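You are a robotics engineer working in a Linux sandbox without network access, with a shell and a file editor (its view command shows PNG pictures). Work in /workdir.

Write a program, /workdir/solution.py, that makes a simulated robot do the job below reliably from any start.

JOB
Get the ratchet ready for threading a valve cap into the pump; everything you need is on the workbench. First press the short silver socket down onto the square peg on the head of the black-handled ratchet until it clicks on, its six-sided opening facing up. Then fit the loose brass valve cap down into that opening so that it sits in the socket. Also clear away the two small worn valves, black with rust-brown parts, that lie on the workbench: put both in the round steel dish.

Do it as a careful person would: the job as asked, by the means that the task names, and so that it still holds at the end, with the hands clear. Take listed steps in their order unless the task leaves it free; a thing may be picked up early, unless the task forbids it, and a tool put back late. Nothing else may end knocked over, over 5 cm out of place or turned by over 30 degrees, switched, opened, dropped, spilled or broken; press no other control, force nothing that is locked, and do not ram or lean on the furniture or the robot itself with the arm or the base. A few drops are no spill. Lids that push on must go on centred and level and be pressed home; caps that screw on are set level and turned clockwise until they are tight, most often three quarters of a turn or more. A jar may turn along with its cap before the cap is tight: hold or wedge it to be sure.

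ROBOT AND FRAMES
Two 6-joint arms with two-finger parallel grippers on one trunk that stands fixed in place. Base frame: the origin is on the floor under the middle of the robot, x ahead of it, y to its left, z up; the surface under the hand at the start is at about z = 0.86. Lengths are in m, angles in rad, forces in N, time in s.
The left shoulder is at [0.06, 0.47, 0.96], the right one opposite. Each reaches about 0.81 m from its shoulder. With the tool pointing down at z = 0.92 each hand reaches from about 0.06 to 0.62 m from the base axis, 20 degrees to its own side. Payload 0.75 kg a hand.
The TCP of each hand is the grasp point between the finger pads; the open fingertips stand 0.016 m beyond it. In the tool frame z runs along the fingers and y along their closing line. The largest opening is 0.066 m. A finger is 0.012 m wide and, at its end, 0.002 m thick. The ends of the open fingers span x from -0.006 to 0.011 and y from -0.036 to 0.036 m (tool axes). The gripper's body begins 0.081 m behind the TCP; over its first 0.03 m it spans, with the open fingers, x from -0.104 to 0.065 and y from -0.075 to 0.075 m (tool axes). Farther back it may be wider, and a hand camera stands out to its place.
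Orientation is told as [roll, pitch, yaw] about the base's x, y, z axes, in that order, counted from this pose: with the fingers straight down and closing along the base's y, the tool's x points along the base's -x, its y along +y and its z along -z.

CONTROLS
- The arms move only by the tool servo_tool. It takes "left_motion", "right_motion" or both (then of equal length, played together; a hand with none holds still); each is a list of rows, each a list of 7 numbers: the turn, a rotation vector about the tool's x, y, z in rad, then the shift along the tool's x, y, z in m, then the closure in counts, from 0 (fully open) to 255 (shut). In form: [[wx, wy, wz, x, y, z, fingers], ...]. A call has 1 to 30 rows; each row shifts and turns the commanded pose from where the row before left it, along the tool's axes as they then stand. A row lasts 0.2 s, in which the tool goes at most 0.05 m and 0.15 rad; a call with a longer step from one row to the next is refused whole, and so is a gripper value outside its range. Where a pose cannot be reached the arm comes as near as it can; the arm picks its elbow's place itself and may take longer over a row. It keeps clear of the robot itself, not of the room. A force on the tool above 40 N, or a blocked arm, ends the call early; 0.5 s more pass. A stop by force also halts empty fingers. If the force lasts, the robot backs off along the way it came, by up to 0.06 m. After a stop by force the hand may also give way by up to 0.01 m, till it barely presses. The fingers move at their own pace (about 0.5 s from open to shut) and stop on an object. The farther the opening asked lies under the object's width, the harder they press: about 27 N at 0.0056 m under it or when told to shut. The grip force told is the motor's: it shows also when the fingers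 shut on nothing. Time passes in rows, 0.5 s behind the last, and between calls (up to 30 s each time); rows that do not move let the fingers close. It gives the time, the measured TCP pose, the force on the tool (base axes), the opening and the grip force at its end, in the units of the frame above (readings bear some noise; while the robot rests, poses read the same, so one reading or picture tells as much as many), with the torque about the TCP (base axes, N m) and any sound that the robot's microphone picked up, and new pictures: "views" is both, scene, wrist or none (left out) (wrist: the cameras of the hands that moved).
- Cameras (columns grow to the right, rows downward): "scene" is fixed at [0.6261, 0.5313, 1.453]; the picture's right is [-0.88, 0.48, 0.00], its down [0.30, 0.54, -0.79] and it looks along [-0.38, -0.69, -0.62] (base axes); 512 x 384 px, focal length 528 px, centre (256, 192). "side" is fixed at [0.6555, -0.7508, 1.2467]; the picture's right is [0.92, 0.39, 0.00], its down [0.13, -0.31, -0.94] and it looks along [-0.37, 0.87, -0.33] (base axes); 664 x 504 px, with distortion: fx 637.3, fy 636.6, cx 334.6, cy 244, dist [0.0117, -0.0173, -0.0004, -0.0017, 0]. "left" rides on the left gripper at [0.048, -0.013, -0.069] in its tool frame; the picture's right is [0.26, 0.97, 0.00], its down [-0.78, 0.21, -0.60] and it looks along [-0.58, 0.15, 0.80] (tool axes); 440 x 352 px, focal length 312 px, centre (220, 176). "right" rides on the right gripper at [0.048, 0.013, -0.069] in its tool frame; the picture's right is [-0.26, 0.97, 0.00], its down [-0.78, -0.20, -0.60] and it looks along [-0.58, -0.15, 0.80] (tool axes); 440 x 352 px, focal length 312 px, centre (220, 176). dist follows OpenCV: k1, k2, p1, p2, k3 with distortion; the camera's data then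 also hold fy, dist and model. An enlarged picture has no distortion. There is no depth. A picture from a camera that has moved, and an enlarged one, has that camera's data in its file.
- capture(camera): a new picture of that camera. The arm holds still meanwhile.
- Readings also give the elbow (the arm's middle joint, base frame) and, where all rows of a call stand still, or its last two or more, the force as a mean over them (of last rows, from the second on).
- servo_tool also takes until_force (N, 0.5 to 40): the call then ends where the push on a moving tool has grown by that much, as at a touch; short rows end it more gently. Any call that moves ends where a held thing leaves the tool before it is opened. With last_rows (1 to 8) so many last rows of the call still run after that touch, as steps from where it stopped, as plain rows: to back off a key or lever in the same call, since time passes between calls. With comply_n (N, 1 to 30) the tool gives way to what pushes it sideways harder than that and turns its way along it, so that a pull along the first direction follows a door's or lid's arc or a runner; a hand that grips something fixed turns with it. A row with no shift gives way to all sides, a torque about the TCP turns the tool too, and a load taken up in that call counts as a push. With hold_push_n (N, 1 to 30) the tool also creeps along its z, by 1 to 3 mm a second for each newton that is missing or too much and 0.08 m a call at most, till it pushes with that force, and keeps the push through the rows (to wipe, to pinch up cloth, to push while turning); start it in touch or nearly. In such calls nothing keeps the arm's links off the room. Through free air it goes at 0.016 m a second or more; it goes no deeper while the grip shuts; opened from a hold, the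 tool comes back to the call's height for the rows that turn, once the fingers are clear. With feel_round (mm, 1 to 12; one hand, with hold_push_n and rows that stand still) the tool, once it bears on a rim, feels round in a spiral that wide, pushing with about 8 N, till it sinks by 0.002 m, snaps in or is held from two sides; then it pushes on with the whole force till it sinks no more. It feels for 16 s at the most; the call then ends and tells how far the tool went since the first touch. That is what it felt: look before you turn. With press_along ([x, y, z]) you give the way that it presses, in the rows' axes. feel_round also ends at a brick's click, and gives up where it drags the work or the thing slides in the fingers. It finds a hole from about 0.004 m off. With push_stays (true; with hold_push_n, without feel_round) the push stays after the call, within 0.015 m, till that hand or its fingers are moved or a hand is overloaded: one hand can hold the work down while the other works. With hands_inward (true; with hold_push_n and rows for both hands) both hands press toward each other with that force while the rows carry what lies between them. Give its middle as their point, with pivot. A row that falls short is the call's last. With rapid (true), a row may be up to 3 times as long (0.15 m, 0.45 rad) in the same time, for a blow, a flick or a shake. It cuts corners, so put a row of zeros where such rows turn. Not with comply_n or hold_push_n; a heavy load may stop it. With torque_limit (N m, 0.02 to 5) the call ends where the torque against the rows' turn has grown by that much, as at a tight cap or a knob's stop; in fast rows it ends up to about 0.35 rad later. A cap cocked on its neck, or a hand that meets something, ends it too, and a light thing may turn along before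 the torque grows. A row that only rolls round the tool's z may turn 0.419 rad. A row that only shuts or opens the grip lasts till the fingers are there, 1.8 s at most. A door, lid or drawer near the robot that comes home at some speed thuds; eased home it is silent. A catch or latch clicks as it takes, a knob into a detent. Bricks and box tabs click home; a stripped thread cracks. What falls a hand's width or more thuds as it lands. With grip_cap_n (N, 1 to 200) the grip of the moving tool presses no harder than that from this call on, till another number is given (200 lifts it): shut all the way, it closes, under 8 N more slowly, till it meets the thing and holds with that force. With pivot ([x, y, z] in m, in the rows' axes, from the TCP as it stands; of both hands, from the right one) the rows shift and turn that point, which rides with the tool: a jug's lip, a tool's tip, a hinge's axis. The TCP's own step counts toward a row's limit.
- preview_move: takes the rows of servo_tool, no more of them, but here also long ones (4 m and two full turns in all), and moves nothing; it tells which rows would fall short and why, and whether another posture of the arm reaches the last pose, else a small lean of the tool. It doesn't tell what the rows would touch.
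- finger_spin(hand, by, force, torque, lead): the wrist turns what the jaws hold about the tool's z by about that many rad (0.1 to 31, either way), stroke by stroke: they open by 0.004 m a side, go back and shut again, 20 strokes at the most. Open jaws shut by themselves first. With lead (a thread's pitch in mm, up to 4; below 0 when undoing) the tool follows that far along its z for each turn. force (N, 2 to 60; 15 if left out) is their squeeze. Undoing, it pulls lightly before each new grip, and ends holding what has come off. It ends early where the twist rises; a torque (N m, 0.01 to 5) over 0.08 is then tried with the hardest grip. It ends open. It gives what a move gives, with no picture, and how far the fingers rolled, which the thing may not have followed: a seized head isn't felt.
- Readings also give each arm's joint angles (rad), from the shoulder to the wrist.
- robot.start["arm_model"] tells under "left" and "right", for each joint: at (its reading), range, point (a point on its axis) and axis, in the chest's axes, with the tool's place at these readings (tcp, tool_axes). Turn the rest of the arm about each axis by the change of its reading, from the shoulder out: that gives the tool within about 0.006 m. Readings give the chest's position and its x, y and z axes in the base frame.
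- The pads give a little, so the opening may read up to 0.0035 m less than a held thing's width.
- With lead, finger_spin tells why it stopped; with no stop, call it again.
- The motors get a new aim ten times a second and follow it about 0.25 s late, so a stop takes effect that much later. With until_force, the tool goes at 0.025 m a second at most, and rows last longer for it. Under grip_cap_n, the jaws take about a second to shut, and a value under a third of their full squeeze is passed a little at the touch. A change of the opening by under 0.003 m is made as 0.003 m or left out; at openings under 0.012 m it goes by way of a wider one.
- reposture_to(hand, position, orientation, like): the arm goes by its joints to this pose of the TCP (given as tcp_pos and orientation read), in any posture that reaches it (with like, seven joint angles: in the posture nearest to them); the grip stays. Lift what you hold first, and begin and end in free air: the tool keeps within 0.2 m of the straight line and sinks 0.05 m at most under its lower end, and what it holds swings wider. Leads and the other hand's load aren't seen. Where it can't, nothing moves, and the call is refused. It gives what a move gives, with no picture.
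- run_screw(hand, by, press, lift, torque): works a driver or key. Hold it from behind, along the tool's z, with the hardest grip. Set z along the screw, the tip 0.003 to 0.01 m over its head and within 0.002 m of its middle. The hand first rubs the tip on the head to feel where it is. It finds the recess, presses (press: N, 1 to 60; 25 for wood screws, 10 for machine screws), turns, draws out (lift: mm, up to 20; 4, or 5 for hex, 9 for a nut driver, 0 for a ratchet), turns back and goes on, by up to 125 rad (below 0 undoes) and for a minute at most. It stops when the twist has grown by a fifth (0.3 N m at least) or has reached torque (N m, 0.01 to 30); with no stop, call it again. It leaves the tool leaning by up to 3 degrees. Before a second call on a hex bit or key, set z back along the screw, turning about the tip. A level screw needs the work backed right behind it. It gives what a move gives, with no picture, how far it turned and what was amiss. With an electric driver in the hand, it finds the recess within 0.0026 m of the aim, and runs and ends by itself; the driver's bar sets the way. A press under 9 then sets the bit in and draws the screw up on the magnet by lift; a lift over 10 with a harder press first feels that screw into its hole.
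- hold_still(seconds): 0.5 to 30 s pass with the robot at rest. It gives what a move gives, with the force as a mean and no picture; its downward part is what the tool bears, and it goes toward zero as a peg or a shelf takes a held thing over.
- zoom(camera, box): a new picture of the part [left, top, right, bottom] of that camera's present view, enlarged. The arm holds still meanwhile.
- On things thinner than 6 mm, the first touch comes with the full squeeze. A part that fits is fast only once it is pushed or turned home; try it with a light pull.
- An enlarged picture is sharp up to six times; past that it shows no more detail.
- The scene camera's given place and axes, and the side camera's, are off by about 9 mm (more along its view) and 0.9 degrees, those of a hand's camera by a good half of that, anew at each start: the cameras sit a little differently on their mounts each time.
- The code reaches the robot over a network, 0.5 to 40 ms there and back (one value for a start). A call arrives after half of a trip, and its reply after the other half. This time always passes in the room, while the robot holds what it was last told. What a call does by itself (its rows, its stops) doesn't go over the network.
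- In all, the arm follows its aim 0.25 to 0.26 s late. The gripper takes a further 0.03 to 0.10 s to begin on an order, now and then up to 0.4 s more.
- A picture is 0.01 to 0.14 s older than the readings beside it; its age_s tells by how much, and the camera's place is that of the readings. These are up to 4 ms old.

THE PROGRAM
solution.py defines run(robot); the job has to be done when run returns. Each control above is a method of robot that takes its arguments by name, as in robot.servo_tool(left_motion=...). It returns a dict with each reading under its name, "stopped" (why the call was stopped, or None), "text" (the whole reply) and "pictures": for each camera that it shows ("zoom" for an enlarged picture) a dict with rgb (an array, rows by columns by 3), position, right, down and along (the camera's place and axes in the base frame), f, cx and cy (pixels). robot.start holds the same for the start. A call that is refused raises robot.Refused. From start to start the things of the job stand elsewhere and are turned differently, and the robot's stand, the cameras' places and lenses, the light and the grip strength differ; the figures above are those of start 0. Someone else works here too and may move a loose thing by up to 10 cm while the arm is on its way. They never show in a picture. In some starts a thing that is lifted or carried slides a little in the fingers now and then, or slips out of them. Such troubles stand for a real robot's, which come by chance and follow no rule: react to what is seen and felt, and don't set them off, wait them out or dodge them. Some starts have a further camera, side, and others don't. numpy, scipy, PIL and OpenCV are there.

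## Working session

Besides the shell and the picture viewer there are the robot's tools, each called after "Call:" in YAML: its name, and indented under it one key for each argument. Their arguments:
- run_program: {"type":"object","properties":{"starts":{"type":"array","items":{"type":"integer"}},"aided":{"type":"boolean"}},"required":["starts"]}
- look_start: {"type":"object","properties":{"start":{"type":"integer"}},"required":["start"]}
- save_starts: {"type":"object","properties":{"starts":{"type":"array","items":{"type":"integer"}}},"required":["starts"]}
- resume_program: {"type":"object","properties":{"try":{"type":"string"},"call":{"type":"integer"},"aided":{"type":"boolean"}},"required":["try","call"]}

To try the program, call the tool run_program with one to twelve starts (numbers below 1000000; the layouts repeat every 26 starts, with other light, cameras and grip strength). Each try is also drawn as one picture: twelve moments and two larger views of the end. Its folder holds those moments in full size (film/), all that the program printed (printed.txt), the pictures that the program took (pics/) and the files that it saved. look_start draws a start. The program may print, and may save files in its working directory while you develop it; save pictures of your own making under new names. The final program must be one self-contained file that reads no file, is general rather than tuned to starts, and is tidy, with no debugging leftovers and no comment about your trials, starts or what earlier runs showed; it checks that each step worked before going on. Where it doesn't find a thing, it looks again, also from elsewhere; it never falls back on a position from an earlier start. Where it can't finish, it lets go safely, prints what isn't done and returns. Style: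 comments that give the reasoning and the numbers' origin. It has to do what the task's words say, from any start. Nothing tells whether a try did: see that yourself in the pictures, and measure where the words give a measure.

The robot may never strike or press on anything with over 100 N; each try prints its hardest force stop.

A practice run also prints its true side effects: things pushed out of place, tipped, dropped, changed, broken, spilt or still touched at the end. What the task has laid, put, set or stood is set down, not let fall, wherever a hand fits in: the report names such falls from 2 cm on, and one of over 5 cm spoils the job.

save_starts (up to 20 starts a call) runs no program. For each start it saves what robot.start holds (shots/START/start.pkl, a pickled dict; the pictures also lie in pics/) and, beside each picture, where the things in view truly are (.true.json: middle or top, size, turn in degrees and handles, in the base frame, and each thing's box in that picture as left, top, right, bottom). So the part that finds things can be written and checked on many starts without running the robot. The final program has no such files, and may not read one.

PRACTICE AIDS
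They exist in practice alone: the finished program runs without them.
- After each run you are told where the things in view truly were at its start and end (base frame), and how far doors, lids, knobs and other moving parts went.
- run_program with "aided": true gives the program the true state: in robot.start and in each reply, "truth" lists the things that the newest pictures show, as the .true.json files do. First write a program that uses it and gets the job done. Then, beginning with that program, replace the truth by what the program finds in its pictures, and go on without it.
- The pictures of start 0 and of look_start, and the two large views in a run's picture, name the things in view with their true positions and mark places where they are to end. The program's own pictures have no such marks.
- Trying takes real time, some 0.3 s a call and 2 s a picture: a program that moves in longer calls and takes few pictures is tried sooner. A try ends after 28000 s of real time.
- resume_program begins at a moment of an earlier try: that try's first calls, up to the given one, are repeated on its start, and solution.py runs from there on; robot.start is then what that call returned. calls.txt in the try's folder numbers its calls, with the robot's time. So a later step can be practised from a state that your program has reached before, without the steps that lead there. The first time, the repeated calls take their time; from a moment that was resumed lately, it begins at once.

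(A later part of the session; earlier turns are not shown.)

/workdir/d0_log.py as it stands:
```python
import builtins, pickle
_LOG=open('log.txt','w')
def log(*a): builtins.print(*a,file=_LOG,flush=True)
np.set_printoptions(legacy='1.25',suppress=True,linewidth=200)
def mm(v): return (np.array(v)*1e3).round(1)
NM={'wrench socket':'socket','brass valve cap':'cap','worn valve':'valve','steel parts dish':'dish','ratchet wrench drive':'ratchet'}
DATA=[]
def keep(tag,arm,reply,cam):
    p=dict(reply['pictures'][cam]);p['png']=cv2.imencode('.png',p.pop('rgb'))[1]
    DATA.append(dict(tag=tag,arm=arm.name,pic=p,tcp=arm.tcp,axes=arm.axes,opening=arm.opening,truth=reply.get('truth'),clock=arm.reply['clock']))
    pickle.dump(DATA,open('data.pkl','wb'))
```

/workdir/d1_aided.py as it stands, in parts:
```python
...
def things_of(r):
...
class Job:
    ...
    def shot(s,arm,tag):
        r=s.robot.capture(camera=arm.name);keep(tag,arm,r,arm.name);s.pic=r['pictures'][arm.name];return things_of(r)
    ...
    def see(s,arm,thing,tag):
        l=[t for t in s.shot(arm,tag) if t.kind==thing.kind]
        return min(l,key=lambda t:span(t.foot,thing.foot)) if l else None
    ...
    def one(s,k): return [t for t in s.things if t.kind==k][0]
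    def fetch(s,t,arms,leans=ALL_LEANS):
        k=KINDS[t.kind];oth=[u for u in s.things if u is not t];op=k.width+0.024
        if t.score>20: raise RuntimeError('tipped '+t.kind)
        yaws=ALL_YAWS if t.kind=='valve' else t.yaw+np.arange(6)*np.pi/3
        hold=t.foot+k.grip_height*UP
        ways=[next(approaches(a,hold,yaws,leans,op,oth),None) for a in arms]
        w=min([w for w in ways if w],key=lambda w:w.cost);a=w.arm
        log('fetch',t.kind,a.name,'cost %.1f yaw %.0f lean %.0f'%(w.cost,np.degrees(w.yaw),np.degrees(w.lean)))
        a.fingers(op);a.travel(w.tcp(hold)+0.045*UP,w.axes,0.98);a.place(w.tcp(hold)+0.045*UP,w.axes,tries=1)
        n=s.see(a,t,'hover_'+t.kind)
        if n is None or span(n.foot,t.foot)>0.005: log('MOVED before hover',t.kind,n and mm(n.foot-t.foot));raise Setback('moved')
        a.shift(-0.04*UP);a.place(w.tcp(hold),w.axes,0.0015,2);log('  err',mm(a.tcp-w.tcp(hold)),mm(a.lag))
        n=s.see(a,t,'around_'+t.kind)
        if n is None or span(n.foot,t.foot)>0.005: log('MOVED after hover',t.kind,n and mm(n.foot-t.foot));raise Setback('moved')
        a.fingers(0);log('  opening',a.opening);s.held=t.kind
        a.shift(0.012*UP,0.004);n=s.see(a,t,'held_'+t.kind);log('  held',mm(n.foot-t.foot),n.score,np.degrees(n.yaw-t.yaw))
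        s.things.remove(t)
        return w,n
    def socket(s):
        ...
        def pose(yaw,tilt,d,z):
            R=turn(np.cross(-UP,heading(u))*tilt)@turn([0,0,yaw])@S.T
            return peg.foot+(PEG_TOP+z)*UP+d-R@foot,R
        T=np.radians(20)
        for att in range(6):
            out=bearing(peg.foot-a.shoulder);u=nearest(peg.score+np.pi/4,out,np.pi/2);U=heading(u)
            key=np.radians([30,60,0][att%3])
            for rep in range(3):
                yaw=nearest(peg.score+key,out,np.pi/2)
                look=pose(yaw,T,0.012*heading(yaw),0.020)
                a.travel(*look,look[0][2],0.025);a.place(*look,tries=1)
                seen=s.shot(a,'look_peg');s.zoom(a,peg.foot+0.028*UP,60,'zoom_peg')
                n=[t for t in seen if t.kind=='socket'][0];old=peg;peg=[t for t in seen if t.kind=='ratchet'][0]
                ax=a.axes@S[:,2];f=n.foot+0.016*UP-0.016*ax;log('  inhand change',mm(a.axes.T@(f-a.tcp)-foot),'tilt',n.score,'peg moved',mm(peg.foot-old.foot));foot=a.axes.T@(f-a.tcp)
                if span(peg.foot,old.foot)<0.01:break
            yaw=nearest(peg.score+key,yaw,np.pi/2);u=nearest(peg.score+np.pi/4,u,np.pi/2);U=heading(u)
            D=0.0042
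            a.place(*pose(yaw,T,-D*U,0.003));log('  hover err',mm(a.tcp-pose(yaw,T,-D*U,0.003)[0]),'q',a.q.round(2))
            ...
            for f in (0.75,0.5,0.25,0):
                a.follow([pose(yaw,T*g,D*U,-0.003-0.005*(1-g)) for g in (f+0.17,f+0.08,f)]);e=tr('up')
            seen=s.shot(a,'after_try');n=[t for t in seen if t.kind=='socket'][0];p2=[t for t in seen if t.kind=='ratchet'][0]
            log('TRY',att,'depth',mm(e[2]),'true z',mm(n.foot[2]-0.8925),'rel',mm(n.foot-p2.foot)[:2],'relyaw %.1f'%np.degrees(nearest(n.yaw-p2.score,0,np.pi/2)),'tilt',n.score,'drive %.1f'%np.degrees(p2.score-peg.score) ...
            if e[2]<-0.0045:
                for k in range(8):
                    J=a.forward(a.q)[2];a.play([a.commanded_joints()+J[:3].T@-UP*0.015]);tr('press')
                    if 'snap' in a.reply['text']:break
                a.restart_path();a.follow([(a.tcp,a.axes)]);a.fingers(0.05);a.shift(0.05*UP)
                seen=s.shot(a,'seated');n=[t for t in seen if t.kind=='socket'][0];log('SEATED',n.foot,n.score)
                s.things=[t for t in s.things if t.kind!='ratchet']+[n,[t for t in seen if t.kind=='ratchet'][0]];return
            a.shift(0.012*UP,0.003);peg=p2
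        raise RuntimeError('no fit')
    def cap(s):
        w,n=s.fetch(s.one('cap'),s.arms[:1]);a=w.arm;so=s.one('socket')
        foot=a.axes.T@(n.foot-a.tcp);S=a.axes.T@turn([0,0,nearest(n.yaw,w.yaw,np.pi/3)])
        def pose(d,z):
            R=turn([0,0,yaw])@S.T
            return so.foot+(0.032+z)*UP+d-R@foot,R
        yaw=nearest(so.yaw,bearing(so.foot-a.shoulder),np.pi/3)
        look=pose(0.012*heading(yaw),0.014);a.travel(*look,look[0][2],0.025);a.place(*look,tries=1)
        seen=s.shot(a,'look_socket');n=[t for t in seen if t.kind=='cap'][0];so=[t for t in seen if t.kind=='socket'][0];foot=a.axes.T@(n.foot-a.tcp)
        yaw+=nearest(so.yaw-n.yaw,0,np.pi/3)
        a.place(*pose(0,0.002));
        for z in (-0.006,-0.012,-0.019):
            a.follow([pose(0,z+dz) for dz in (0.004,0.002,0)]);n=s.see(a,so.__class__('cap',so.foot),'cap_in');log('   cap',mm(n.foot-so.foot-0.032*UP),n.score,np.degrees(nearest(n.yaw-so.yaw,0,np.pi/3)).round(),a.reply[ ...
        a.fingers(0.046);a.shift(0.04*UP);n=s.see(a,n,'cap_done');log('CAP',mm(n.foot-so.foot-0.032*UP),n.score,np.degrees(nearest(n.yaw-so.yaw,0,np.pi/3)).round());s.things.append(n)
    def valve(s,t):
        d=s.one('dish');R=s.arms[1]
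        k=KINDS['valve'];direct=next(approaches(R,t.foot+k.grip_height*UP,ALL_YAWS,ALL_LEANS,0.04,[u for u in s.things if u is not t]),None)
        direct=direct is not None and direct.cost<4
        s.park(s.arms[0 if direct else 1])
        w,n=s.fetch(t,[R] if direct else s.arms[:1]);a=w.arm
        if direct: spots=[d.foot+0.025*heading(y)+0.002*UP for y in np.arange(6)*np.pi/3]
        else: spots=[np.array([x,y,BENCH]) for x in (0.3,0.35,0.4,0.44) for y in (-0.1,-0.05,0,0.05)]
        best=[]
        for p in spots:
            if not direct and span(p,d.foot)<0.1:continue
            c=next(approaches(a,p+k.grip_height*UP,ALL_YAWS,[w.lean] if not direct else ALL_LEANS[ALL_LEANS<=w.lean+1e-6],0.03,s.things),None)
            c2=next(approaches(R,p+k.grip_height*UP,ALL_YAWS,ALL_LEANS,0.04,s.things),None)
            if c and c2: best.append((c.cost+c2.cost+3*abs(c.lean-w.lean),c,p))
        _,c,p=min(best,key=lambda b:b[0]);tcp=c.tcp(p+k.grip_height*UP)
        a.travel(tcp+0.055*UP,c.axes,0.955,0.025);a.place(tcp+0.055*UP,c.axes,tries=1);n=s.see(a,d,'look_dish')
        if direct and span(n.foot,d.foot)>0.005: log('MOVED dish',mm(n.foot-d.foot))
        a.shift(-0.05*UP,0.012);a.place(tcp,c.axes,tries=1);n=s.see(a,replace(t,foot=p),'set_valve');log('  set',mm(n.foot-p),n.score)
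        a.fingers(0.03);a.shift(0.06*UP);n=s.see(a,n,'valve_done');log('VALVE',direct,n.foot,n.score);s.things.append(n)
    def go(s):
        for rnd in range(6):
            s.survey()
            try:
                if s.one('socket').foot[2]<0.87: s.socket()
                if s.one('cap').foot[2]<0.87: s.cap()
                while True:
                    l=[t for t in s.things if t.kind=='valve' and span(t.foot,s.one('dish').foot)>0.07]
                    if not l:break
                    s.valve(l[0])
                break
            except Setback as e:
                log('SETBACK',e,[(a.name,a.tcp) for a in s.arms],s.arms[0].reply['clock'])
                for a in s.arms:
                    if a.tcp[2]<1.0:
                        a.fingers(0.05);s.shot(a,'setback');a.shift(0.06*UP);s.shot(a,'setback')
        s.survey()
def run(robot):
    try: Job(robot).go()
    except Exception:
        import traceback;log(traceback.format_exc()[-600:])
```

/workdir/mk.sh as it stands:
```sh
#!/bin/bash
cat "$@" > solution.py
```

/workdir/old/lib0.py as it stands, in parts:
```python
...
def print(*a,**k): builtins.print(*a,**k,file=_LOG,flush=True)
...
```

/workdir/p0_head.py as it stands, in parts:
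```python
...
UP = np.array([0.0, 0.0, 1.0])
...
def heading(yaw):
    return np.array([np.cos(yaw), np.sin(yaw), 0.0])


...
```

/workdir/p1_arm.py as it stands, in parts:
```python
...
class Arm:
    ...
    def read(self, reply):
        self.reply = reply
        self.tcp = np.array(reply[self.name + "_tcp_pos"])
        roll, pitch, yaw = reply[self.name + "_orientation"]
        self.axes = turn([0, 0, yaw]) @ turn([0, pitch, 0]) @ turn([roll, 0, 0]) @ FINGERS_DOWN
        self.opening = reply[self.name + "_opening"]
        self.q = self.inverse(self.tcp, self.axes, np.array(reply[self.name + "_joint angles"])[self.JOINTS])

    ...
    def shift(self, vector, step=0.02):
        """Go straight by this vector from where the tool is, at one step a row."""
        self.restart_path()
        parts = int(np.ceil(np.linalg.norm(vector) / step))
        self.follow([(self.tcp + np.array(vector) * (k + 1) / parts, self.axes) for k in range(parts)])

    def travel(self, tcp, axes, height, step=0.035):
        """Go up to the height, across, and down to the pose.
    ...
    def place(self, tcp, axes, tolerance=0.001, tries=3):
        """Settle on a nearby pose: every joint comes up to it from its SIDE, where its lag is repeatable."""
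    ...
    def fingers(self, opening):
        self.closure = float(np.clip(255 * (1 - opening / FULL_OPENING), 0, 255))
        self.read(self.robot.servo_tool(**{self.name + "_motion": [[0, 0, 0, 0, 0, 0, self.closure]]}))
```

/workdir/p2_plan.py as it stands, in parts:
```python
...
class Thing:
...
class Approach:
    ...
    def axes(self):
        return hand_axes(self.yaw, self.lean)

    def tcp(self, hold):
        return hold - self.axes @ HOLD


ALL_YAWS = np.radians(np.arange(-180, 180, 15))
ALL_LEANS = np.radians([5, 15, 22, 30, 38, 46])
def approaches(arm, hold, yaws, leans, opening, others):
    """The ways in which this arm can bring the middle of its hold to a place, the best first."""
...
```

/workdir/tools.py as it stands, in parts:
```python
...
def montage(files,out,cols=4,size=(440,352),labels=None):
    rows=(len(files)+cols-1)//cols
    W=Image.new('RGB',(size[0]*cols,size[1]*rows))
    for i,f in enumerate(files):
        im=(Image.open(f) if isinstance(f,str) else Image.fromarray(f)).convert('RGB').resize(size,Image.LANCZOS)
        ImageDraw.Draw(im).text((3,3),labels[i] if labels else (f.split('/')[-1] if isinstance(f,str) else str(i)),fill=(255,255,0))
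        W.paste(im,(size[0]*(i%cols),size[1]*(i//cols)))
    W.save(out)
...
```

```bash
cd /workdir; cat runs/027_start2/log.txt | cut -c1-200
```

```text
fetch socket left cost 0.1 yaw -52 lean 15
  err [1.2 0.2 0.2] [  5.4  12.7   2.6 -11.7  -4.7  11.6]
  opening 0.0276
  held [-3.  0. 12.] 1 4.000000000000005
  inhand change [-1.6 -5.2 -3.8] tilt 18 peg moved [0. 0. 0.]
  hover err [-1.2 -1.1 -0.7] q [ 1.15  0.33  1.73 -0.34  0.54  0.36]
     low along -2.0 across 1.9 z 0.0 [-0.1, -2.7, 9.1] False
     slide along -0.4 across 1.5 z 0.0 [-9.0, 15.3, 1.1] False
     slide along 2.4 across 1.2 z -1.8 [-9.6, 16.3, 1.2] False
     up along 3.6 across 1.5 z -1.9 [-9.0, 15.9, 1.3] False
     up along 4.1 across 1.6 z -2.8 [-10.5, 17.5, 1.2] False
     up along 4.3 across 1.2 z -6.7 [-10.7, 16.7, -1.5] False
     up along 4.4 across 1.5 z -6.7 [-10.1, 17.0, -1.5] False
TRY 0 depth -6.7 true z -8.5 rel [1. 0.] relyaw -1.4 tilt 4 drive 0.9 drag [ 3. -2.  0.]
     press along 4.5 across 1.6 z -6.6 [-4.8, 7.1, 4.7] False
     press along 4.5 across 1.7 z -6.8 [-5.5, 9.3, 7.3] False
     press along 4.5 across 1.6 z -7.6 [-2.3, 5.0, 12.2] False
     press along 4.6 across 1.5 z -7.6 [-3.0, 4.3, 17.2] False
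     press along 4.3 across 1.7 z -7.7 [-4.5, 7.6, 17.7] True
SEATED [ 0.312 -0.009  0.882] 0
fetch cap left cost 0.0 yaw 303 lean 15
MOVED before hover cap [ 20. -81.  -3.]
SETBACK moved [('left', array([0.401 , 0.074 , 0.9401])), ('right', array([ 0.2677, -0.2924,  1.1286]))] 56.9
Traceback (most recent call last):
  File "solution.py", line 520, in run
    try: Job(robot).go()
         ~~~~~~~~~~~~~^^
  File "solution.py", line 507, in go
    if s.one('cap').foot[2]<0.87: s.cap()
                                  ~~~~~^^
  File "solution.py", line 470, in cap
    w,n=s.fetch(s.one('cap'),s.arms[:1]);a=w.arm;so=s.one('socket')
        ~~~~~~~^^^^^^^^^^^^^^^^^^^^^^^^^
  File "solution.py", line 414, in fetch
    if t.score>20: raise RuntimeError('tipped '+t.kind)
                   ^^^^^^^^^^^^^^^^^^^^^^^^^^^^^^^^^^^^
RuntimeError: tipped cap
```

```bash
cd /workdir; cat >> tools.py <<'E'
def data(run):
    D=pickle.load(open(f'runs/{run}/data.pkl','rb'))
    for i,d in enumerate(D):
        d['pic']['rgb']=cv2.imdecode(d['pic'].pop('png'),1);d['id']='%s#%d'%(run.replace('_start','s'),i)
    return D
def show(D,out='m.png',cols=4,size=(440,352)): montage([d['pic']['rgb'] for d in D],out,cols,size,[d['id']+' '+d['tag'] for d in D])
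E
python -c "
from tools import *
D=data('027_start2');print([(i,d['tag']) for i,d in enumerate(D)]);show(D[:12])"
```

```text
[(0, 'survey'), (1, 'survey'), (2, 'survey'), (3, 'survey'), (4, 'hover_socket'), (5, 'around_socket'), (6, 'held_socket'), (7, 'look_peg'), (8, 'zoom_peg'), (9, 'after_try'), (10, 'seated'), (11, 'hover_cap'), (12, 'setback'), (13, 'setback'), (14, 'survey'), (15, 'survey'), (16, 'survey'), (17, 'survey')]
```

View /workdir/m.png

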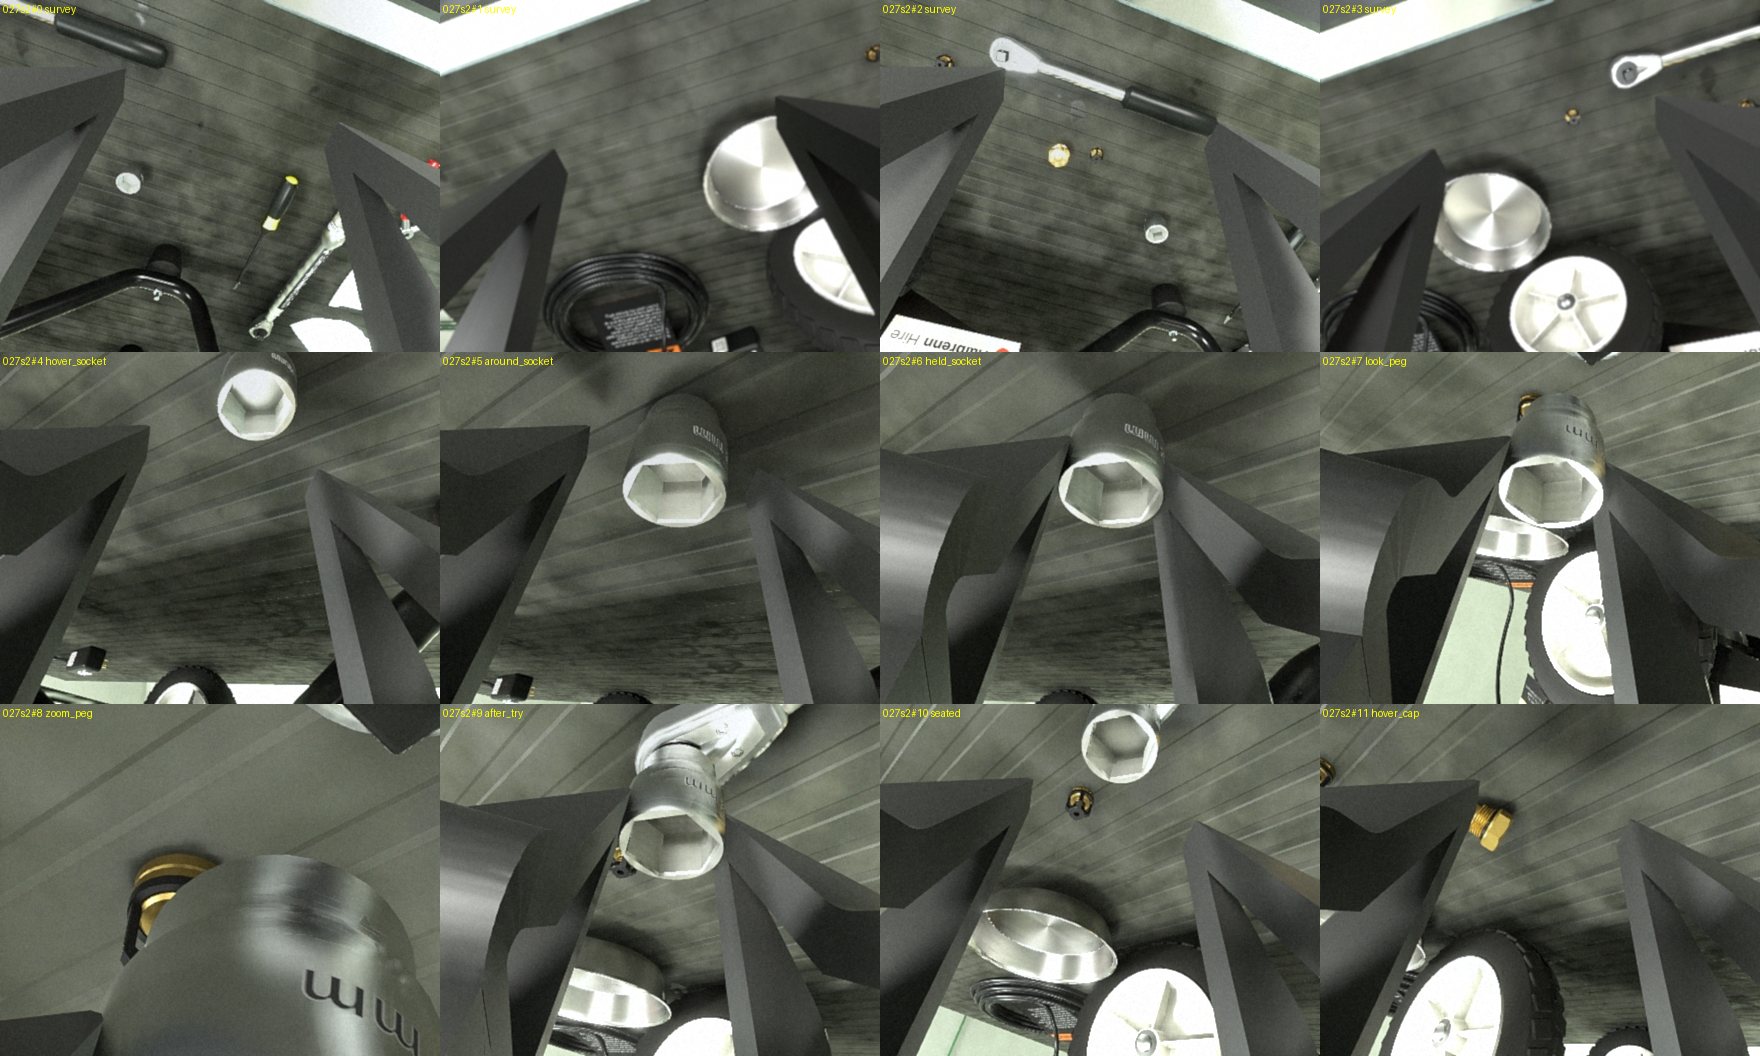

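```bash
cd /workdir; python - <<'E'
s=open('d1_aided.py').read()
s=s.replace("a.fingers(op);a.travel(w.tcp(hold)+0.045*UP,w.axes,0.98);a.place(w.tcp(hold)+0.045*UP,w.axes,tries=1)","back=w.axes[:,2]*0.04/w.axes[2,2];a.fingers(op);a.travel(w.tcp(hold)+back,w.axes,0.98);a.place(w.tcp(hold)+back,w.axes,tries=1)")
s=s.replace("a.shift(-0.04*UP);a.place(w.tcp(hold)","a.shift(-0.9*back);a.place(w.tcp(hold)")
s=s.replace("look=pose(yaw,T,0.012*heading(yaw),0.020)","look=pose(yaw,T,-0.030*heading(yaw+np.pi/2),0.011)")
s=s.replace("look=pose(0.012*heading(yaw),0.014)","look=pose(-0.030*heading(yaw+np.pi/2),0.010)")
s=s.replace("a.fingers(0.05);a.shift(0.05*UP)","a.fingers(0.05);a.shift(-0.045*a.axes[:,2])").replace("a.fingers(0.046);a.shift(0.04*UP)","a.fingers(0.046);a.shift(-0.04*a.axes[:,2])")
s=s.replace("a.fingers(0.03);a.shift(0.06*UP)","a.fingers(0.03);a.shift(0.06*UP)")
s=s.replace("        if t.score>20: raise RuntimeError('tipped '+t.kind)\n","")
s=s.replace("""                if s.one('socket').foot[2]<0.87: s.socket()
                if s.one('cap').foot[2]<0.87: s.cap()
""","""                for k in ('socket','cap'):
                    t=s.one(k)
                    if t.score>20 and t.foot[2]<0.87:
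                        log('TIPPED',k);a=s.arms[0];w=next(approaches(a,t.foot+0.03*UP,ALL_YAWS,ALL_LEANS,0.05,[]))
                        a.travel(w.tcp(t.foot+0.02*UP)-0.05*w.axes[:,2],w.axes,0.98);s.shot(a,'lying_'+k)
                if s.one('socket').foot[2]<0.87 and s.one('socket').score<20: s.socket()
                if s.one('cap').foot[2]<0.87 and s.one('cap').score<20 and s.one('socket').foot[2]>0.87: s.cap()
""")
s=s.replace("break\n            except Setback as e:\n                log('SETBACK',e,[(a.name,a.tcp) for a in s.arms],s.arms[0].reply['clock'])","break\n            except Setback as e:\n                log('SETBACK',e,[a.tcp for a in s.arms if a.tcp[2]<1],max(a.reply['clock'] for a in s.arms))")
s=s.replace("log('MOVED before hover',t.kind,n and mm(n.foot-t.foot))","log('MOVED before hover',t.kind,n and (mm(n.foot-t.foot),n.score))").replace("log('MOVED after hover',t.kind,n and mm(n.foot-t.foot))","log('MOVED after hover',t.kind,n and (mm(n.foot-t.foot),n.score))")
open('d1_aided.py','w').write(s)
E
./mk.sh p0_head.py d0_log.py p1_arm.py p2_plan.py d1_aided.py
```

```text
(no output)
```

Call:
run_program:
  starts: [3,4]
  aided: true

```text
start 3: the program ran to its end; ended at 178 s after 159 calls; force stops 0; side effects: none; picture: runs/028_start3/film.png
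truly, at the start (base frame, m): ratchet wrench drive middle [0.31, -0.008, 0.887], turned to -0.0 degrees (shut 0.0, open 360.0); brass valve cap middle [0.47, -0.029, 0.873], turned 65.0 degrees; wrench socket middle [0.437, 0.114, 0.876], turned 17.0 degrees; worn valve middle [0.365, 0.052, 0.869], turned -133.0 degrees; steel parts dish middle [0.397, -0.202, 0.881], turned 42.0 degrees; worn valve middle [0.413, -0.02, 0.869], turned 11.0 degrees; ratchet wrench middle [0.31, 0.103, 0.874], turned -90.0 degrees; ratchet wrench reversing dial middle [0.31, -0.008, 0.863], turned to -0.0 degrees (shut 0.0, open 40.0); wheel middle [0.543, -0.134, 0.962], turned to -0.0 degrees (shut 0.0, open 360.0); off button middle [0.566, -0.162, 1.194], slid to -0.0 (shut 0.0, open 0.004); on button middle [0.566, -0.162, 1.214], slid to -0.0 (shut 0.0, open 0.004); coupler sleeve middle [0.568, 0.168, 1.209], slid to -0.0 (shut 0.0, open 0.005); relief valve middle [0.63, 0.011, 1.144], turned 0.0 degrees; brass blanking plug middle [0.635, 0.033, 1.208], turned 0.0 degrees; warning tag middle [0.639, -0.306, 1.099], turned to -0.0 degrees (shut 0.0, open 80.0); pressure knob middle [0.639, 0.168, 1.279], turned to 0.0 degrees (shut 0.0, open 330.0)
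truly, at the end (base frame, m): ratchet wrench drive middle [0.313, -0.01, 0.887], turned to -0.1 degrees (shut 0.0, open 360.0); brass valve cap middle [0.312, -0.01, 0.91], turned 60.0 degrees; wrench socket middle [0.313, -0.01, 0.898], turned 5.0 degrees; worn valve middle [0.409, -0.18, 0.883], turned 151.0 degrees; steel parts dish middle [0.397, -0.202, 0.881], turned 42.0 degrees; worn valve middle [0.431, -0.164, 0.882], turned -66.0 degrees; ratchet wrench middle [0.311, 0.101, 0.874], turned -89.0 degrees; off button middle [0.566, -0.162, 1.194], slid to -0.0 (shut 0.0, open 0.004); coupler sleeve middle [0.568, 0.168, 1.209], slid to -0.0 (shut 0.0, open 0.005); on button middle [0.566, -0.162, 1.214], slid to -0.0 (shut 0.0, open 0.004); flat screwdriver middle [0.502, 0.417, 0.87], turned 1.0 degrees; wheel middle [0.543, -0.134, 0.962], turned to -0.0 degrees (shut 0.0, open 360.0); torque setting grip middle [0.399, 0.509, 0.874], turned to 0.0 degrees (shut 0.0, open 300.0); warning tag middle [0.639, -0.306, 1.099], turned to -0.0 degrees (shut 0.0, open 80.0); ratchet wrench reversing dial middle [0.313, -0.01, 0.863], turned to 0.4 degrees (shut 0.0, open 40.0); long-nose pliers middle [0.403, 0.587, 0.866], turned 8.0 degrees
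truly, parts that move: ratchet wrench drive turns from 0 (shut) to 360 (open) degrees: -0 at the start, -0.1 to -0 on the way, -0.1 at the end; ratchet wrench reversing dial turns from 0 (shut) to 40 (open) degrees: -0 at the start, -0 to 0.4 on the way, 0.4 at the end; wheel turns from 0 (shut) to 360 (open) degrees: -0 at the start, -0 to -0 on the way, -0 at the end; off button slides from 0 (shut) to 4 (open) mm: -0 at the start, -0 to -0 on the way, -0 at the end; on button slides from 0 (shut) to 4 (open) mm: -0 at the start, -0 to -0 on the way, -0 at the end; coupler sleeve slides from 0 (shut) to 5 (open) mm: -0 at the start, -0 to -0 on the way, -0 at the end; warning tag turns from 0 (shut) to 80 (open) degrees: -0 at the start, -0 to -0 on the way, -0 at the end; pressure knob turns from 0 (shut) to 330 (open) degrees: 0 at the start, 0 to 0 on the way, 0 at the end

start 4: the program ran to its end; ended at 215 s after 197 calls; force stops 0; side effects: none; picture: runs/028_start4/film.png
truly, at the start (base frame, m): ratchet wrench drive middle [0.36, 0.042, 0.887], turned to -0.0 degrees (shut 0.0, open 360.0); brass valve cap middle [0.508, 0.103, 0.873], turned 84.0 degrees; wrench socket middle [0.472, 0.291, 0.876], turned 92.0 degrees; worn valve middle [0.525, -0.084, 0.869], turned -170.0 degrees; steel parts dish middle [0.417, -0.189, 0.881], turned -3.0 degrees; worn valve middle [0.39, -0.034, 0.869], turned -31.0 degrees; ratchet wrench middle [0.36, 0.153, 0.874], turned -90.0 degrees; ratchet wrench reversing dial middle [0.36, 0.042, 0.863], turned to -0.0 degrees (shut 0.0, open 40.0); coupler sleeve middle [0.618, 0.218, 1.209], slid to -0.0 (shut 0.0, open 0.005); wheel middle [0.593, -0.084, 0.962], turned to -0.0 degrees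 (shut 0.0, open 360.0); off button middle [0.616, -0.112, 1.194], slid to -0.0 (shut 0.0, open 0.004); on button middle [0.616, -0.112, 1.214], slid to -0.0 (shut 0.0, open 0.004); relief valve middle [0.68, 0.061, 1.144], turned 0.0 degrees; brass blanking plug middle [0.685, 0.083, 1.208], turned 0.0 degrees; flat screwdriver middle [0.552, 0.467, 0.87], turned 1.0 degrees; pressure knob middle [0.689, 0.218, 1.279], turned to 0.0 degrees (shut 0.0, open 330.0)
truly, at the end (base frame, m): ratchet wrench drive middle [0.366, 0.037, 0.887], turned to -0.1 degrees (shut 0.0, open 360.0); brass valve cap middle [0.368, 0.037, 0.911], turned 37.0 degrees; wrench socket middle [0.366, 0.037, 0.898], turned 96.0 degrees; worn valve middle [0.4, -0.209, 0.883], turned 129.0 degrees; steel parts dish middle [0.417, -0.189, 0.881], turned -3.0 degrees; worn valve middle [0.427, -0.169, 0.883], turned -4.0 degrees; ratchet wrench middle [0.363, 0.148, 0.874], turned -88.0 degrees; coupler sleeve middle [0.618, 0.218, 1.209], slid to -0.0 (shut 0.0, open 0.005); ratchet wrench reversing dial middle [0.366, 0.037, 0.863], turned to 0.6 degrees (shut 0.0, open 40.0); flat screwdriver middle [0.552, 0.467, 0.87], turned 1.0 degrees; off button middle [0.616, -0.112, 1.194], slid to -0.0 (shut 0.0, open 0.004); on button middle [0.616, -0.112, 1.214], slid to -0.0 (shut 0.0, open 0.004); torque setting grip middle [0.449, 0.559, 0.874], turned to 0.0 degrees (shut 0.0, open 300.0); wheel middle [0.593, -0.084, 0.962], turned to -0.0 degrees (shut 0.0, open 360.0)
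truly, parts that move: ratchet wrench drive turns from 0 (shut) to 360 (open) degrees: -0 at the start, -0.1 to 0.1 on the way, -0.1 at the end; ratchet wrench reversing dial turns from 0 (shut) to 40 (open) degrees: -0 at the start, -0 to 1.4 on the way, 0.6 at the end; coupler sleeve slides from 0 (shut) to 5 (open) mm: -0 at the start, -0 to -0 on the way, -0 at the end; wheel turns from 0 (shut) to 360 (open) degrees: -0 at the start, -0 to -0 on the way, -0 at the end; off button slides from 0 (shut) to 4 (open) mm: -0 at the start, -0 to -0 on the way, -0 at the end; on button slides from 0 (shut) to 4 (open) mm: -0 at the start, -0 to -0 on the way, -0 at the end; pressure knob turns from 0 (shut) to 330 (open) degrees: 0 at the start, 0 to 0 on the way, 0 at the end; torque setting grip turns from 0 (shut) to 300 (open) degrees: 0 at the start, 0 to 0 on the way, 0 at the end
```

```bash
cd /workdir; grep -v "^     " runs/028_start*/log.txt -h | cut -c1-200
```

```text
fetch socket left cost 0.0 yaw 317 lean 15
MOVED before hover socket (array([12., 91.,  0.]), 0)
SETBACK moved [array([0.4265, 0.1229, 0.9297])] 19.2
fetch socket left cost 0.0 yaw 329 lean 15
  err [-0.3  0.2  0.4] [ 1.9 15.8  2.8 -9.6 -3.3 11.7]
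  opening 0.0275
  held [-3. -1. 10.] 1 0.0
  inhand change [ 1.5 -1.4  1.1] tilt 18 peg moved [0. 0. 0.]
  hover err [-2.5  0.5 -1.1] q [ 1.17  0.31  1.73 -0.38  0.57  0.48]
TRY 0 depth -8.7 true z -8.5 rel [0. 0.] relyaw -1.4 tilt 2 drive 0.9 drag [ 3. -2.  0.]
SEATED [ 0.313 -0.01   0.882] 0
fetch cap left cost 2.6 yaw 305 lean 46
  err [-1.1 -0.1  0.9] [ 2.9 12.3  6.  -9.4 -7.5 13. ]
  opening 0.0211
  held [0. 1. 8.] 3 0.0
   cap [ 4.   0.  -4.5] 4 0.0 [0.8, -3.0, 6.5]
   cap [ 5.   0.  -5.5] 3 0.0 [1.2, -2.6, 10.1]
   cap [ 7.   0.  -5.5] 2 0.0 [-0.8, 0.1, 13.1]
CAP [ -1.    0.  -16.5] 2 -5.0
fetch valve right cost 3.6 yaw 120 lean 30
  err [-0.5 -0.2  0.1] [ 0.6 10.5  0.   3.9 -0.3  5. ]
  opening 0.0147
  held [-1.  0. 15.] 0 0.0
  set [-0.5  0.3 12. ] 2
VALVE True [ 0.409 -0.18   0.874] 0
fetch valve right cost 0.0 yaw 45 lean 15
  err [-1.  -1.  -0.2] [ 2.6  7.9 10.4 -3.8 -6.2  3.2]
  opening 0.015
  held [-2. -1. 12.] 1 0.0
  set [ 2.5  3.3 14. ] 17
VALVE True [ 0.409 -0.18   0.874] 0
fetch socket left cost 0.1 yaw 332 lean 15
MOVED before hover socket (array([65., 17.,  0.]), 0)
SETBACK moved [array([0.4596, 0.2958, 0.9296])] 18.6
fetch socket left cost 35.4 yaw 328 lean 22
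  err [ 1.   0.5 -1.7] [  3.7   3.3  11.  -12.1  -7.9  11.8]
  opening 0.028
  held [-3.  0. 11.] 1 0.0
  inhand change [-4.4 -6.2 -2. ] tilt 20 peg moved [0. 0. 0.]
  hover err [ 0.3 -0.4  0.7] q [ 0.99  0.24  1.93 -0.37  0.27  0.34]
TRY 0 depth 2.1 true z 0.5 rel [0. 1.] relyaw -31.6 tilt 1 drive 1.1 drag [ 4. -4.  0.]
  inhand change [ 5.6 -1.9 -0.6] tilt 19 peg moved [0. 0. 0.]
  hover err [-0.8  0.8  0.1] q [ 1.09  0.29  1.86 -0.81  0.5   1.32]
TRY 1 depth -7.2 true z -7.5 rel [1. 0.] relyaw -1.4 tilt 3 drive 0.8 drag [ 2. -1.  0.]
SEATED [0.366 0.037 0.882] 0
fetch cap left cost 1.3 yaw 324 lean 38
  err [-0.   0.5  0.5] [ 4.1 11.1  3.8  0.  -5.3  5.7]
  opening 0.0218
  held [-3. -2.  9.] 13 1.0000000000000013
   cap [ 0.   1.  -7.5] 14 1.0 [0.8, -1.9, 5.4]
   cap [  1.    1.  -12.5] 14 1.0 [2.7, -2.2, 5.0]
   cap [  1.    0.  -15.5] 13 1.0 [2.0, -1.8, 10.2]
CAP [  2.    0.  -15.5] 13 1.0
fetch valve left cost 5.3 yaw -45 lean 46
  err [-1.1  0.8  0.1] [ 3.4 11.4  0.2 -3.2 -5.1  7.1]
  opening 0.0122
  held [-2. -6.  9.] 4 327.0
  set [  0. -10.   3.] 5
VALVE False [ 0.3   -0.111  0.86 ] 0
fetch valve right cost 0.0 yaw 60 lean 15
  err [-0.8  0.8 -0.3] [ 3.8 13.   5.   0.5 -1.7  5.8]
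  opening 0.0144
  held [-6.  2. 12.] 2 5.999999999999999
  set [-2.5 -0.7 12. ] 5
VALVE True [ 0.427 -0.169  0.874] 0
fetch valve right cost 0.0 yaw 60 lean 15
  err [ 1.   0.5 -0.1] [ 3.5 17.4  4.9  2.8 -5.9  2.7]
  opening 0.0151
  held [-5.  2. 11.] 2 0.9999999999999887
  set [-3.5  2.7 13. ] 10
VALVE True [ 0.4   -0.209  0.874] 0
```

```bash
cd /workdir; python - <<'E'
s=open('d1_aided.py').read()
s=s.replace("heading(y)+0.002*UP","heading(y)+0.014*UP").replace("a.travel(tcp+0.055*UP,c.axes,0.955,0.025);a.place(tcp+0.055*UP,c.axes,tries=1)","a.travel(tcp+0.045*UP,c.axes,0.955,0.025);a.place(tcp+0.045*UP,c.axes,tries=1)").replace("a.shift(-0.05*UP,0.012)","a.shift(-0.04*UP,0.012)")
s=s.replace("""        a.place(*pose(0,0.002));
""","""        a.place(*pose(0,0.004));n=s.see(a,n,'over_socket');log('   over',mm(n.foot-so.foot-0.032*UP),n.score);foot=a.axes.T@(n.foot-a.tcp);a.place(*pose(0,0.003))
""")
s=s.replace("for z in (-0.006,-0.012,-0.019):","for z in (-0.003,-0.008,-0.013,-0.018):").replace("n=s.see(a,so.__class__('cap',so.foot),'cap_in');","n=s.see(a,Thing('cap',so.foot),'cap_in') if z<-0.015 else [t for t in things_of(a.reply) if t.kind=='cap'][0];")
open('d1_aided.py','w').write(s)
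E
./mk.sh p0_head.py d0_log.py p1_arm.py p2_plan.py d1_aided.py
```

```text
(no output)
```

Call:
run_program:
  starts: [5,6,7,8,9,10,11,12,13,14,17,18]
  aided: true

```text
start 5: the program ran to its end; ended at 214 s after 192 calls; force stops 0; side effects: none; picture: runs/029_start5/film.png
truly, at the start (base frame, m): ratchet wrench drive middle [0.31, -0.008, 0.887], turned to -0.0 degrees (shut 0.0, open 360.0); brass valve cap middle [0.398, 0.214, 0.873], turned -8.0 degrees; wrench socket middle [0.457, 0.096, 0.876], turned -2.0 degrees; worn valve middle [0.384, -0.057, 0.869], turned 123.0 degrees; steel parts dish middle [0.375, -0.185, 0.881], turned 159.0 degrees; worn valve middle [0.465, 0.005, 0.869], turned 157.0 degrees; ratchet wrench middle [0.31, 0.103, 0.874], turned -90.0 degrees; coupler sleeve middle [0.568, 0.168, 1.209], slid to -0.0 (shut 0.0, open 0.005); wheel middle [0.543, -0.134, 0.962], turned to -0.0 degrees (shut 0.0, open 360.0); off button middle [0.566, -0.162, 1.194], slid to -0.0 (shut 0.0, open 0.004); on button middle [0.566, -0.162, 1.214], slid to -0.0 (shut 0.0, open 0.004); relief valve middle [0.63, 0.011, 1.144], turned 0.0 degrees; pressure knob middle [0.639, 0.168, 1.279], turned to 0.0 degrees (shut 0.0, open 330.0); brass blanking plug middle [0.635, 0.033, 1.208], turned 0.0 degrees; flat screwdriver middle [0.502, 0.417, 0.87], turned 1.0 degrees; warning tag middle [0.639, -0.306, 1.099], turned to -0.0 degrees (shut 0.0, open 80.0)
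truly, at the end (base frame, m): ratchet wrench drive middle [0.321, -0.011, 0.887], turned to -0.1 degrees (shut 0.0, open 360.0); brass valve cap middle [0.321, -0.011, 0.909], turned -82.0 degrees; wrench socket middle [0.321, -0.011, 0.898], turned -82.0 degrees; worn valve middle [0.387, -0.162, 0.883], turned 88.0 degrees; steel parts dish middle [0.375, -0.185, 0.881], turned 159.0 degrees; worn valve middle [0.363, -0.211, 0.883], turned 166.0 degrees; ratchet wrench middle [0.315, 0.1, 0.874], turned -87.0 degrees; off button middle [0.566, -0.162, 1.194], slid to -0.0 (shut 0.0, open 0.004); coupler sleeve middle [0.568, 0.168, 1.209], slid to -0.0 (shut 0.0, open 0.005); on button middle [0.566, -0.162, 1.214], slid to -0.0 (shut 0.0, open 0.004); flat screwdriver middle [0.502, 0.417, 0.87], turned 1.0 degrees; torque setting grip middle [0.399, 0.509, 0.874], turned to 0.0 degrees (shut 0.0, open 300.0); wheel middle [0.543, -0.134, 0.962], turned to -0.0 degrees (shut 0.0, open 360.0); warning tag middle [0.639, -0.306, 1.099], turned to -0.0 degrees (shut 0.0, open 80.0); long-nose pliers middle [0.403, 0.587, 0.866], turned 8.0 degrees; pressure knob middle [0.639, 0.168, 1.279], turned to 0.0 degrees (shut 0.0, open 330.0)
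truly, parts that move: ratchet wrench drive turns from 0 (shut) to 360 (open) degrees: -0 at the start, -0.1 to -0 on the way, -0.1 at the end; coupler sleeve slides from 0 (shut) to 5 (open) mm: -0 at the start, -0 to -0 on the way, -0 at the end; wheel turns from 0 (shut) to 360 (open) degrees: -0 at the start, -0 to -0 on the way, -0 at the end; off button slides from 0 (shut) to 4 (open) mm: -0 at the start, -0 to -0 on the way, -0 at the end; on button slides from 0 (shut) to 4 (open) mm: -0 at the start, -0 to -0 on the way, -0 at the end; pressure knob turns from 0 (shut) to 330 (open) degrees: 0 at the start, 0 to 0 on the way, 0 at the end; warning tag turns from 0 (shut) to 80 (open) degrees: -0 at the start, -0 to -0 on the way, -0 at the end; torque setting grip turns from 0 (shut) to 300 (open) degrees: 0 at the start, 0 to 0 on the way, 0 at the end

start 6: the program ran to its end; ended at 214 s after 192 calls; force stops 1, the hardest at 40 N; side effects: socket tipped; picture: runs/029_start6/film.png
truly, at the start (base frame, m): ratchet wrench drive middle [0.31, -0.008, 0.887], turned to -0.0 degrees (shut 0.0, open 360.0); brass valve cap middle [0.462, 0.072, 0.873], turned -1.0 degrees; wrench socket middle [0.372, 0.15, 0.876], turned -34.0 degrees; worn valve middle [0.297, -0.097, 0.869], turned 167.0 degrees; steel parts dish middle [0.326, -0.227, 0.881], turned 146.0 degrees; worn valve middle [0.46, 0.137, 0.869], turned -102.0 degrees; ratchet wrench reversing dial middle [0.31, -0.008, 0.863], turned to -0.0 degrees (shut 0.0, open 40.0); ratchet wrench middle [0.31, 0.103, 0.874], turned -90.0 degrees; wheel middle [0.543, -0.134, 0.962], turned to -0.0 degrees (shut 0.0, open 360.0); off button middle [0.566, -0.162, 1.194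], slid to -0.0 (shut 0.0, open 0.004); on button middle [0.566, -0.162, 1.214], slid to -0.0 (shut 0.0, open 0.004); coupler sleeve middle [0.568, 0.168, 1.209], slid to -0.0 (shut 0.0, open 0.005); relief valve middle [0.63, 0.011, 1.144], turned 0.0 degrees; brass blanking plug middle [0.635, 0.033, 1.208], turned 0.0 degrees; pressure knob middle [0.639, 0.168, 1.279], turned to 0.0 degrees (shut 0.0, open 330.0); warning tag middle [0.639, -0.306, 1.099], turned to -0.0 degrees (shut 0.0, open 80.0)
truly, at the end (base frame, m): ratchet wrench drive middle [0.325, -0.006, 0.887], turned to -0.1 degrees (shut 0.0, open 360.0); brass valve cap middle [0.462, 0.072, 0.873], turned -1.0 degrees; wrench socket middle [0.33, -0.043, 0.874], turned -8.0 degrees; worn valve middle [0.346, -0.207, 0.883], turned 112.0 degrees; steel parts dish middle [0.326, -0.227, 0.881], turned 146.0 degrees; worn valve middle [0.319, -0.246, 0.883], turned -144.0 degrees; ratchet wrench middle [0.317, 0.105, 0.874], turned -86.0 degrees; off button middle [0.566, -0.162, 1.194], slid to -0.0 (shut 0.0, open 0.004); coupler sleeve middle [0.568, 0.168, 1.209], slid to -0.0 (shut 0.0, open 0.005); on button middle [0.566, -0.162, 1.214], slid to -0.0 (shut 0.0, open 0.004); flat screwdriver middle [0.502, 0.417, 0.87], turned 1.0 degrees; wheel middle [0.543, -0.134, 0.962], turned to -0.0 degrees (shut 0.0, open 360.0); torque setting grip middle [0.399, 0.509, 0.874], turned to 0.0 degrees (shut 0.0, open 300.0); warning tag middle [0.639, -0.306, 1.099], turned to -0.0 degrees (shut 0.0, open 80.0); ratchet wrench reversing dial middle [0.325, -0.006, 0.863], turned to 0.2 degrees (shut 0.0, open 40.0); long-nose pliers middle [0.403, 0.587, 0.866], turned 8.0 degrees
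truly, parts that move: ratchet wrench drive turns from 0 (shut) to 360 (open) degrees: -0 at the start, -0.1 to -0 on the way, -0.1 at the end; ratchet wrench reversing dial turns from 0 (shut) to 40 (open) degrees: -0 at the start, -0 to 2.4 on the way, 0.2 at the end; wheel turns from 0 (shut) to 360 (open) degrees: -0 at the start, -0 to -0 on the way, -0 at the end; off button slides from 0 (shut) to 4 (open) mm: -0 at the start, -0 to -0 on the way, -0 at the end; on button slides from 0 (shut) to 4 (open) mm: -0 at the start, -0 to -0 on the way, -0 at the end; coupler sleeve slides from 0 (shut) to 5 (open) mm: -0 at the start, -0 to -0 on the way, -0 at the end; pressure knob turns from 0 (shut) to 330 (open) degrees: 0 at the start, 0 to 0 on the way, 0 at the end; warning tag turns from 0 (shut) to 80 (open) degrees: -0 at the start, -0 to -0 on the way, -0 at the end

start 7: the program ran to its end; ended at 152 s after 133 calls; force stops 0; side effects: none; picture: runs/029_start7/film.png
truly, at the start (base frame, m): ratchet wrench drive middle [0.31, -0.008, 0.887], turned to -0.0 degrees (shut 0.0, open 360.0); brass valve cap middle [0.442, -0.011, 0.873], turned 18.0 degrees; wrench socket middle [0.424, 0.301, 0.876], turned -117.0 degrees; worn valve middle [0.366, 0.063, 0.869], turned -3.0 degrees; steel parts dish middle [0.303, -0.279, 0.881], turned -155.0 degrees; worn valve middle [0.442, -0.085, 0.869], turned 3.0 degrees; ratchet wrench middle [0.31, 0.103, 0.874], turned -90.0 degrees; ratchet wrench reversing dial middle [0.31, -0.008, 0.863], turned to -0.0 degrees (shut 0.0, open 40.0); coupler sleeve middle [0.568, 0.168, 1.209], slid to -0.0 (shut 0.0, open 0.005); wheel middle [0.543, -0.134, 0.962], turned to -0.0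 degrees (shut 0.0, open 360.0); off button middle [0.566, -0.162, 1.194], slid to -0.0 (shut 0.0, open 0.004); on button middle [0.566, -0.162, 1.214], slid to -0.0 (shut 0.0, open 0.004); flat screwdriver middle [0.502, 0.418, 0.87], turned 1.0 degrees; relief valve middle [0.63, 0.011, 1.144], turned 0.0 degrees; brass blanking plug middle [0.635, 0.033, 1.208], turned 0.0 degrees; pressure knob middle [0.639, 0.168, 1.279], turned to 0.0 degrees (shut 0.0, open 330.0)
truly, at the end (base frame, m): ratchet wrench drive middle [0.312, -0.01, 0.887], turned to 12.4 degrees (shut 0.0, open 360.0); brass valve cap middle [0.314, -0.009, 0.91], turned 17.0 degrees; wrench socket middle [0.312, -0.01, 0.898], turned -163.0 degrees; worn valve middle [0.309, -0.261, 0.883], turned -77.0 degrees; steel parts dish middle [0.303, -0.279, 0.881], turned -155.0 degrees; worn valve middle [0.291, -0.299, 0.883], turned -1.0 degrees; ratchet wrench middle [0.311, 0.101, 0.874], turned -89.0 degrees; off button middle [0.566, -0.162, 1.194], slid to -0.0 (shut 0.0, open 0.004); on button middle [0.566, -0.162, 1.214], slid to -0.0 (shut 0.0, open 0.004); coupler sleeve middle [0.568, 0.168, 1.209], slid to -0.0 (shut 0.0, open 0.005); flat screwdriver middle [0.502, 0.418, 0.87], turned 1.0 degrees; wheel middle [0.543, -0.134, 0.962], turned to -0.0 degrees (shut 0.0, open 360.0); torque setting grip middle [0.398, 0.509, 0.874], turned to 0.0 degrees (shut 0.0, open 300.0); ratchet wrench reversing dial middle [0.312, -0.01, 0.863], turned to -0.0 degrees (shut 0.0, open 40.0); long-nose pliers middle [0.403, 0.587, 0.866], turned 8.0 degrees; pressure knob middle [0.639, 0.168, 1.279], turned to 0.0 degrees (shut 0.0, open 330.0)
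truly, parts that move: ratchet wrench drive turns from 0 (shut) to 360 (open) degrees: -0 at the start, -0.2 to 12.4 on the way, 12.4 at the end; ratchet wrench reversing dial turns from 0 (shut) to 40 (open) degrees: -0 at the start, -0 to 0.7 on the way, -0 at the end; coupler sleeve slides from 0 (shut) to 5 (open) mm: -0 at the start, -0 to -0 on the way, -0 at the end; wheel turns from 0 (shut) to 360 (open) degrees: -0 at the start, -0 to -0 on the way, -0 at the end; off button slides from 0 (shut) to 4 (open) mm: -0 at the start, -0 to -0 on the way, -0 at the end; on button slides from 0 (shut) to 4 (open) mm: -0 at the start, -0 to -0 on the way, -0 at the end; pressure knob turns from 0 (shut) to 330 (open) degrees: 0 at the start, 0 to 0 on the way, 0 at the end; torque setting grip turns from 0 (shut) to 300 (open) degrees: 0 at the start, 0 to 0 on the way, 0 at the end

start 8: the program ran to its end; ended at 169 s after 149 calls; force stops 0; side effects: none; picture: runs/029_start8/film.png
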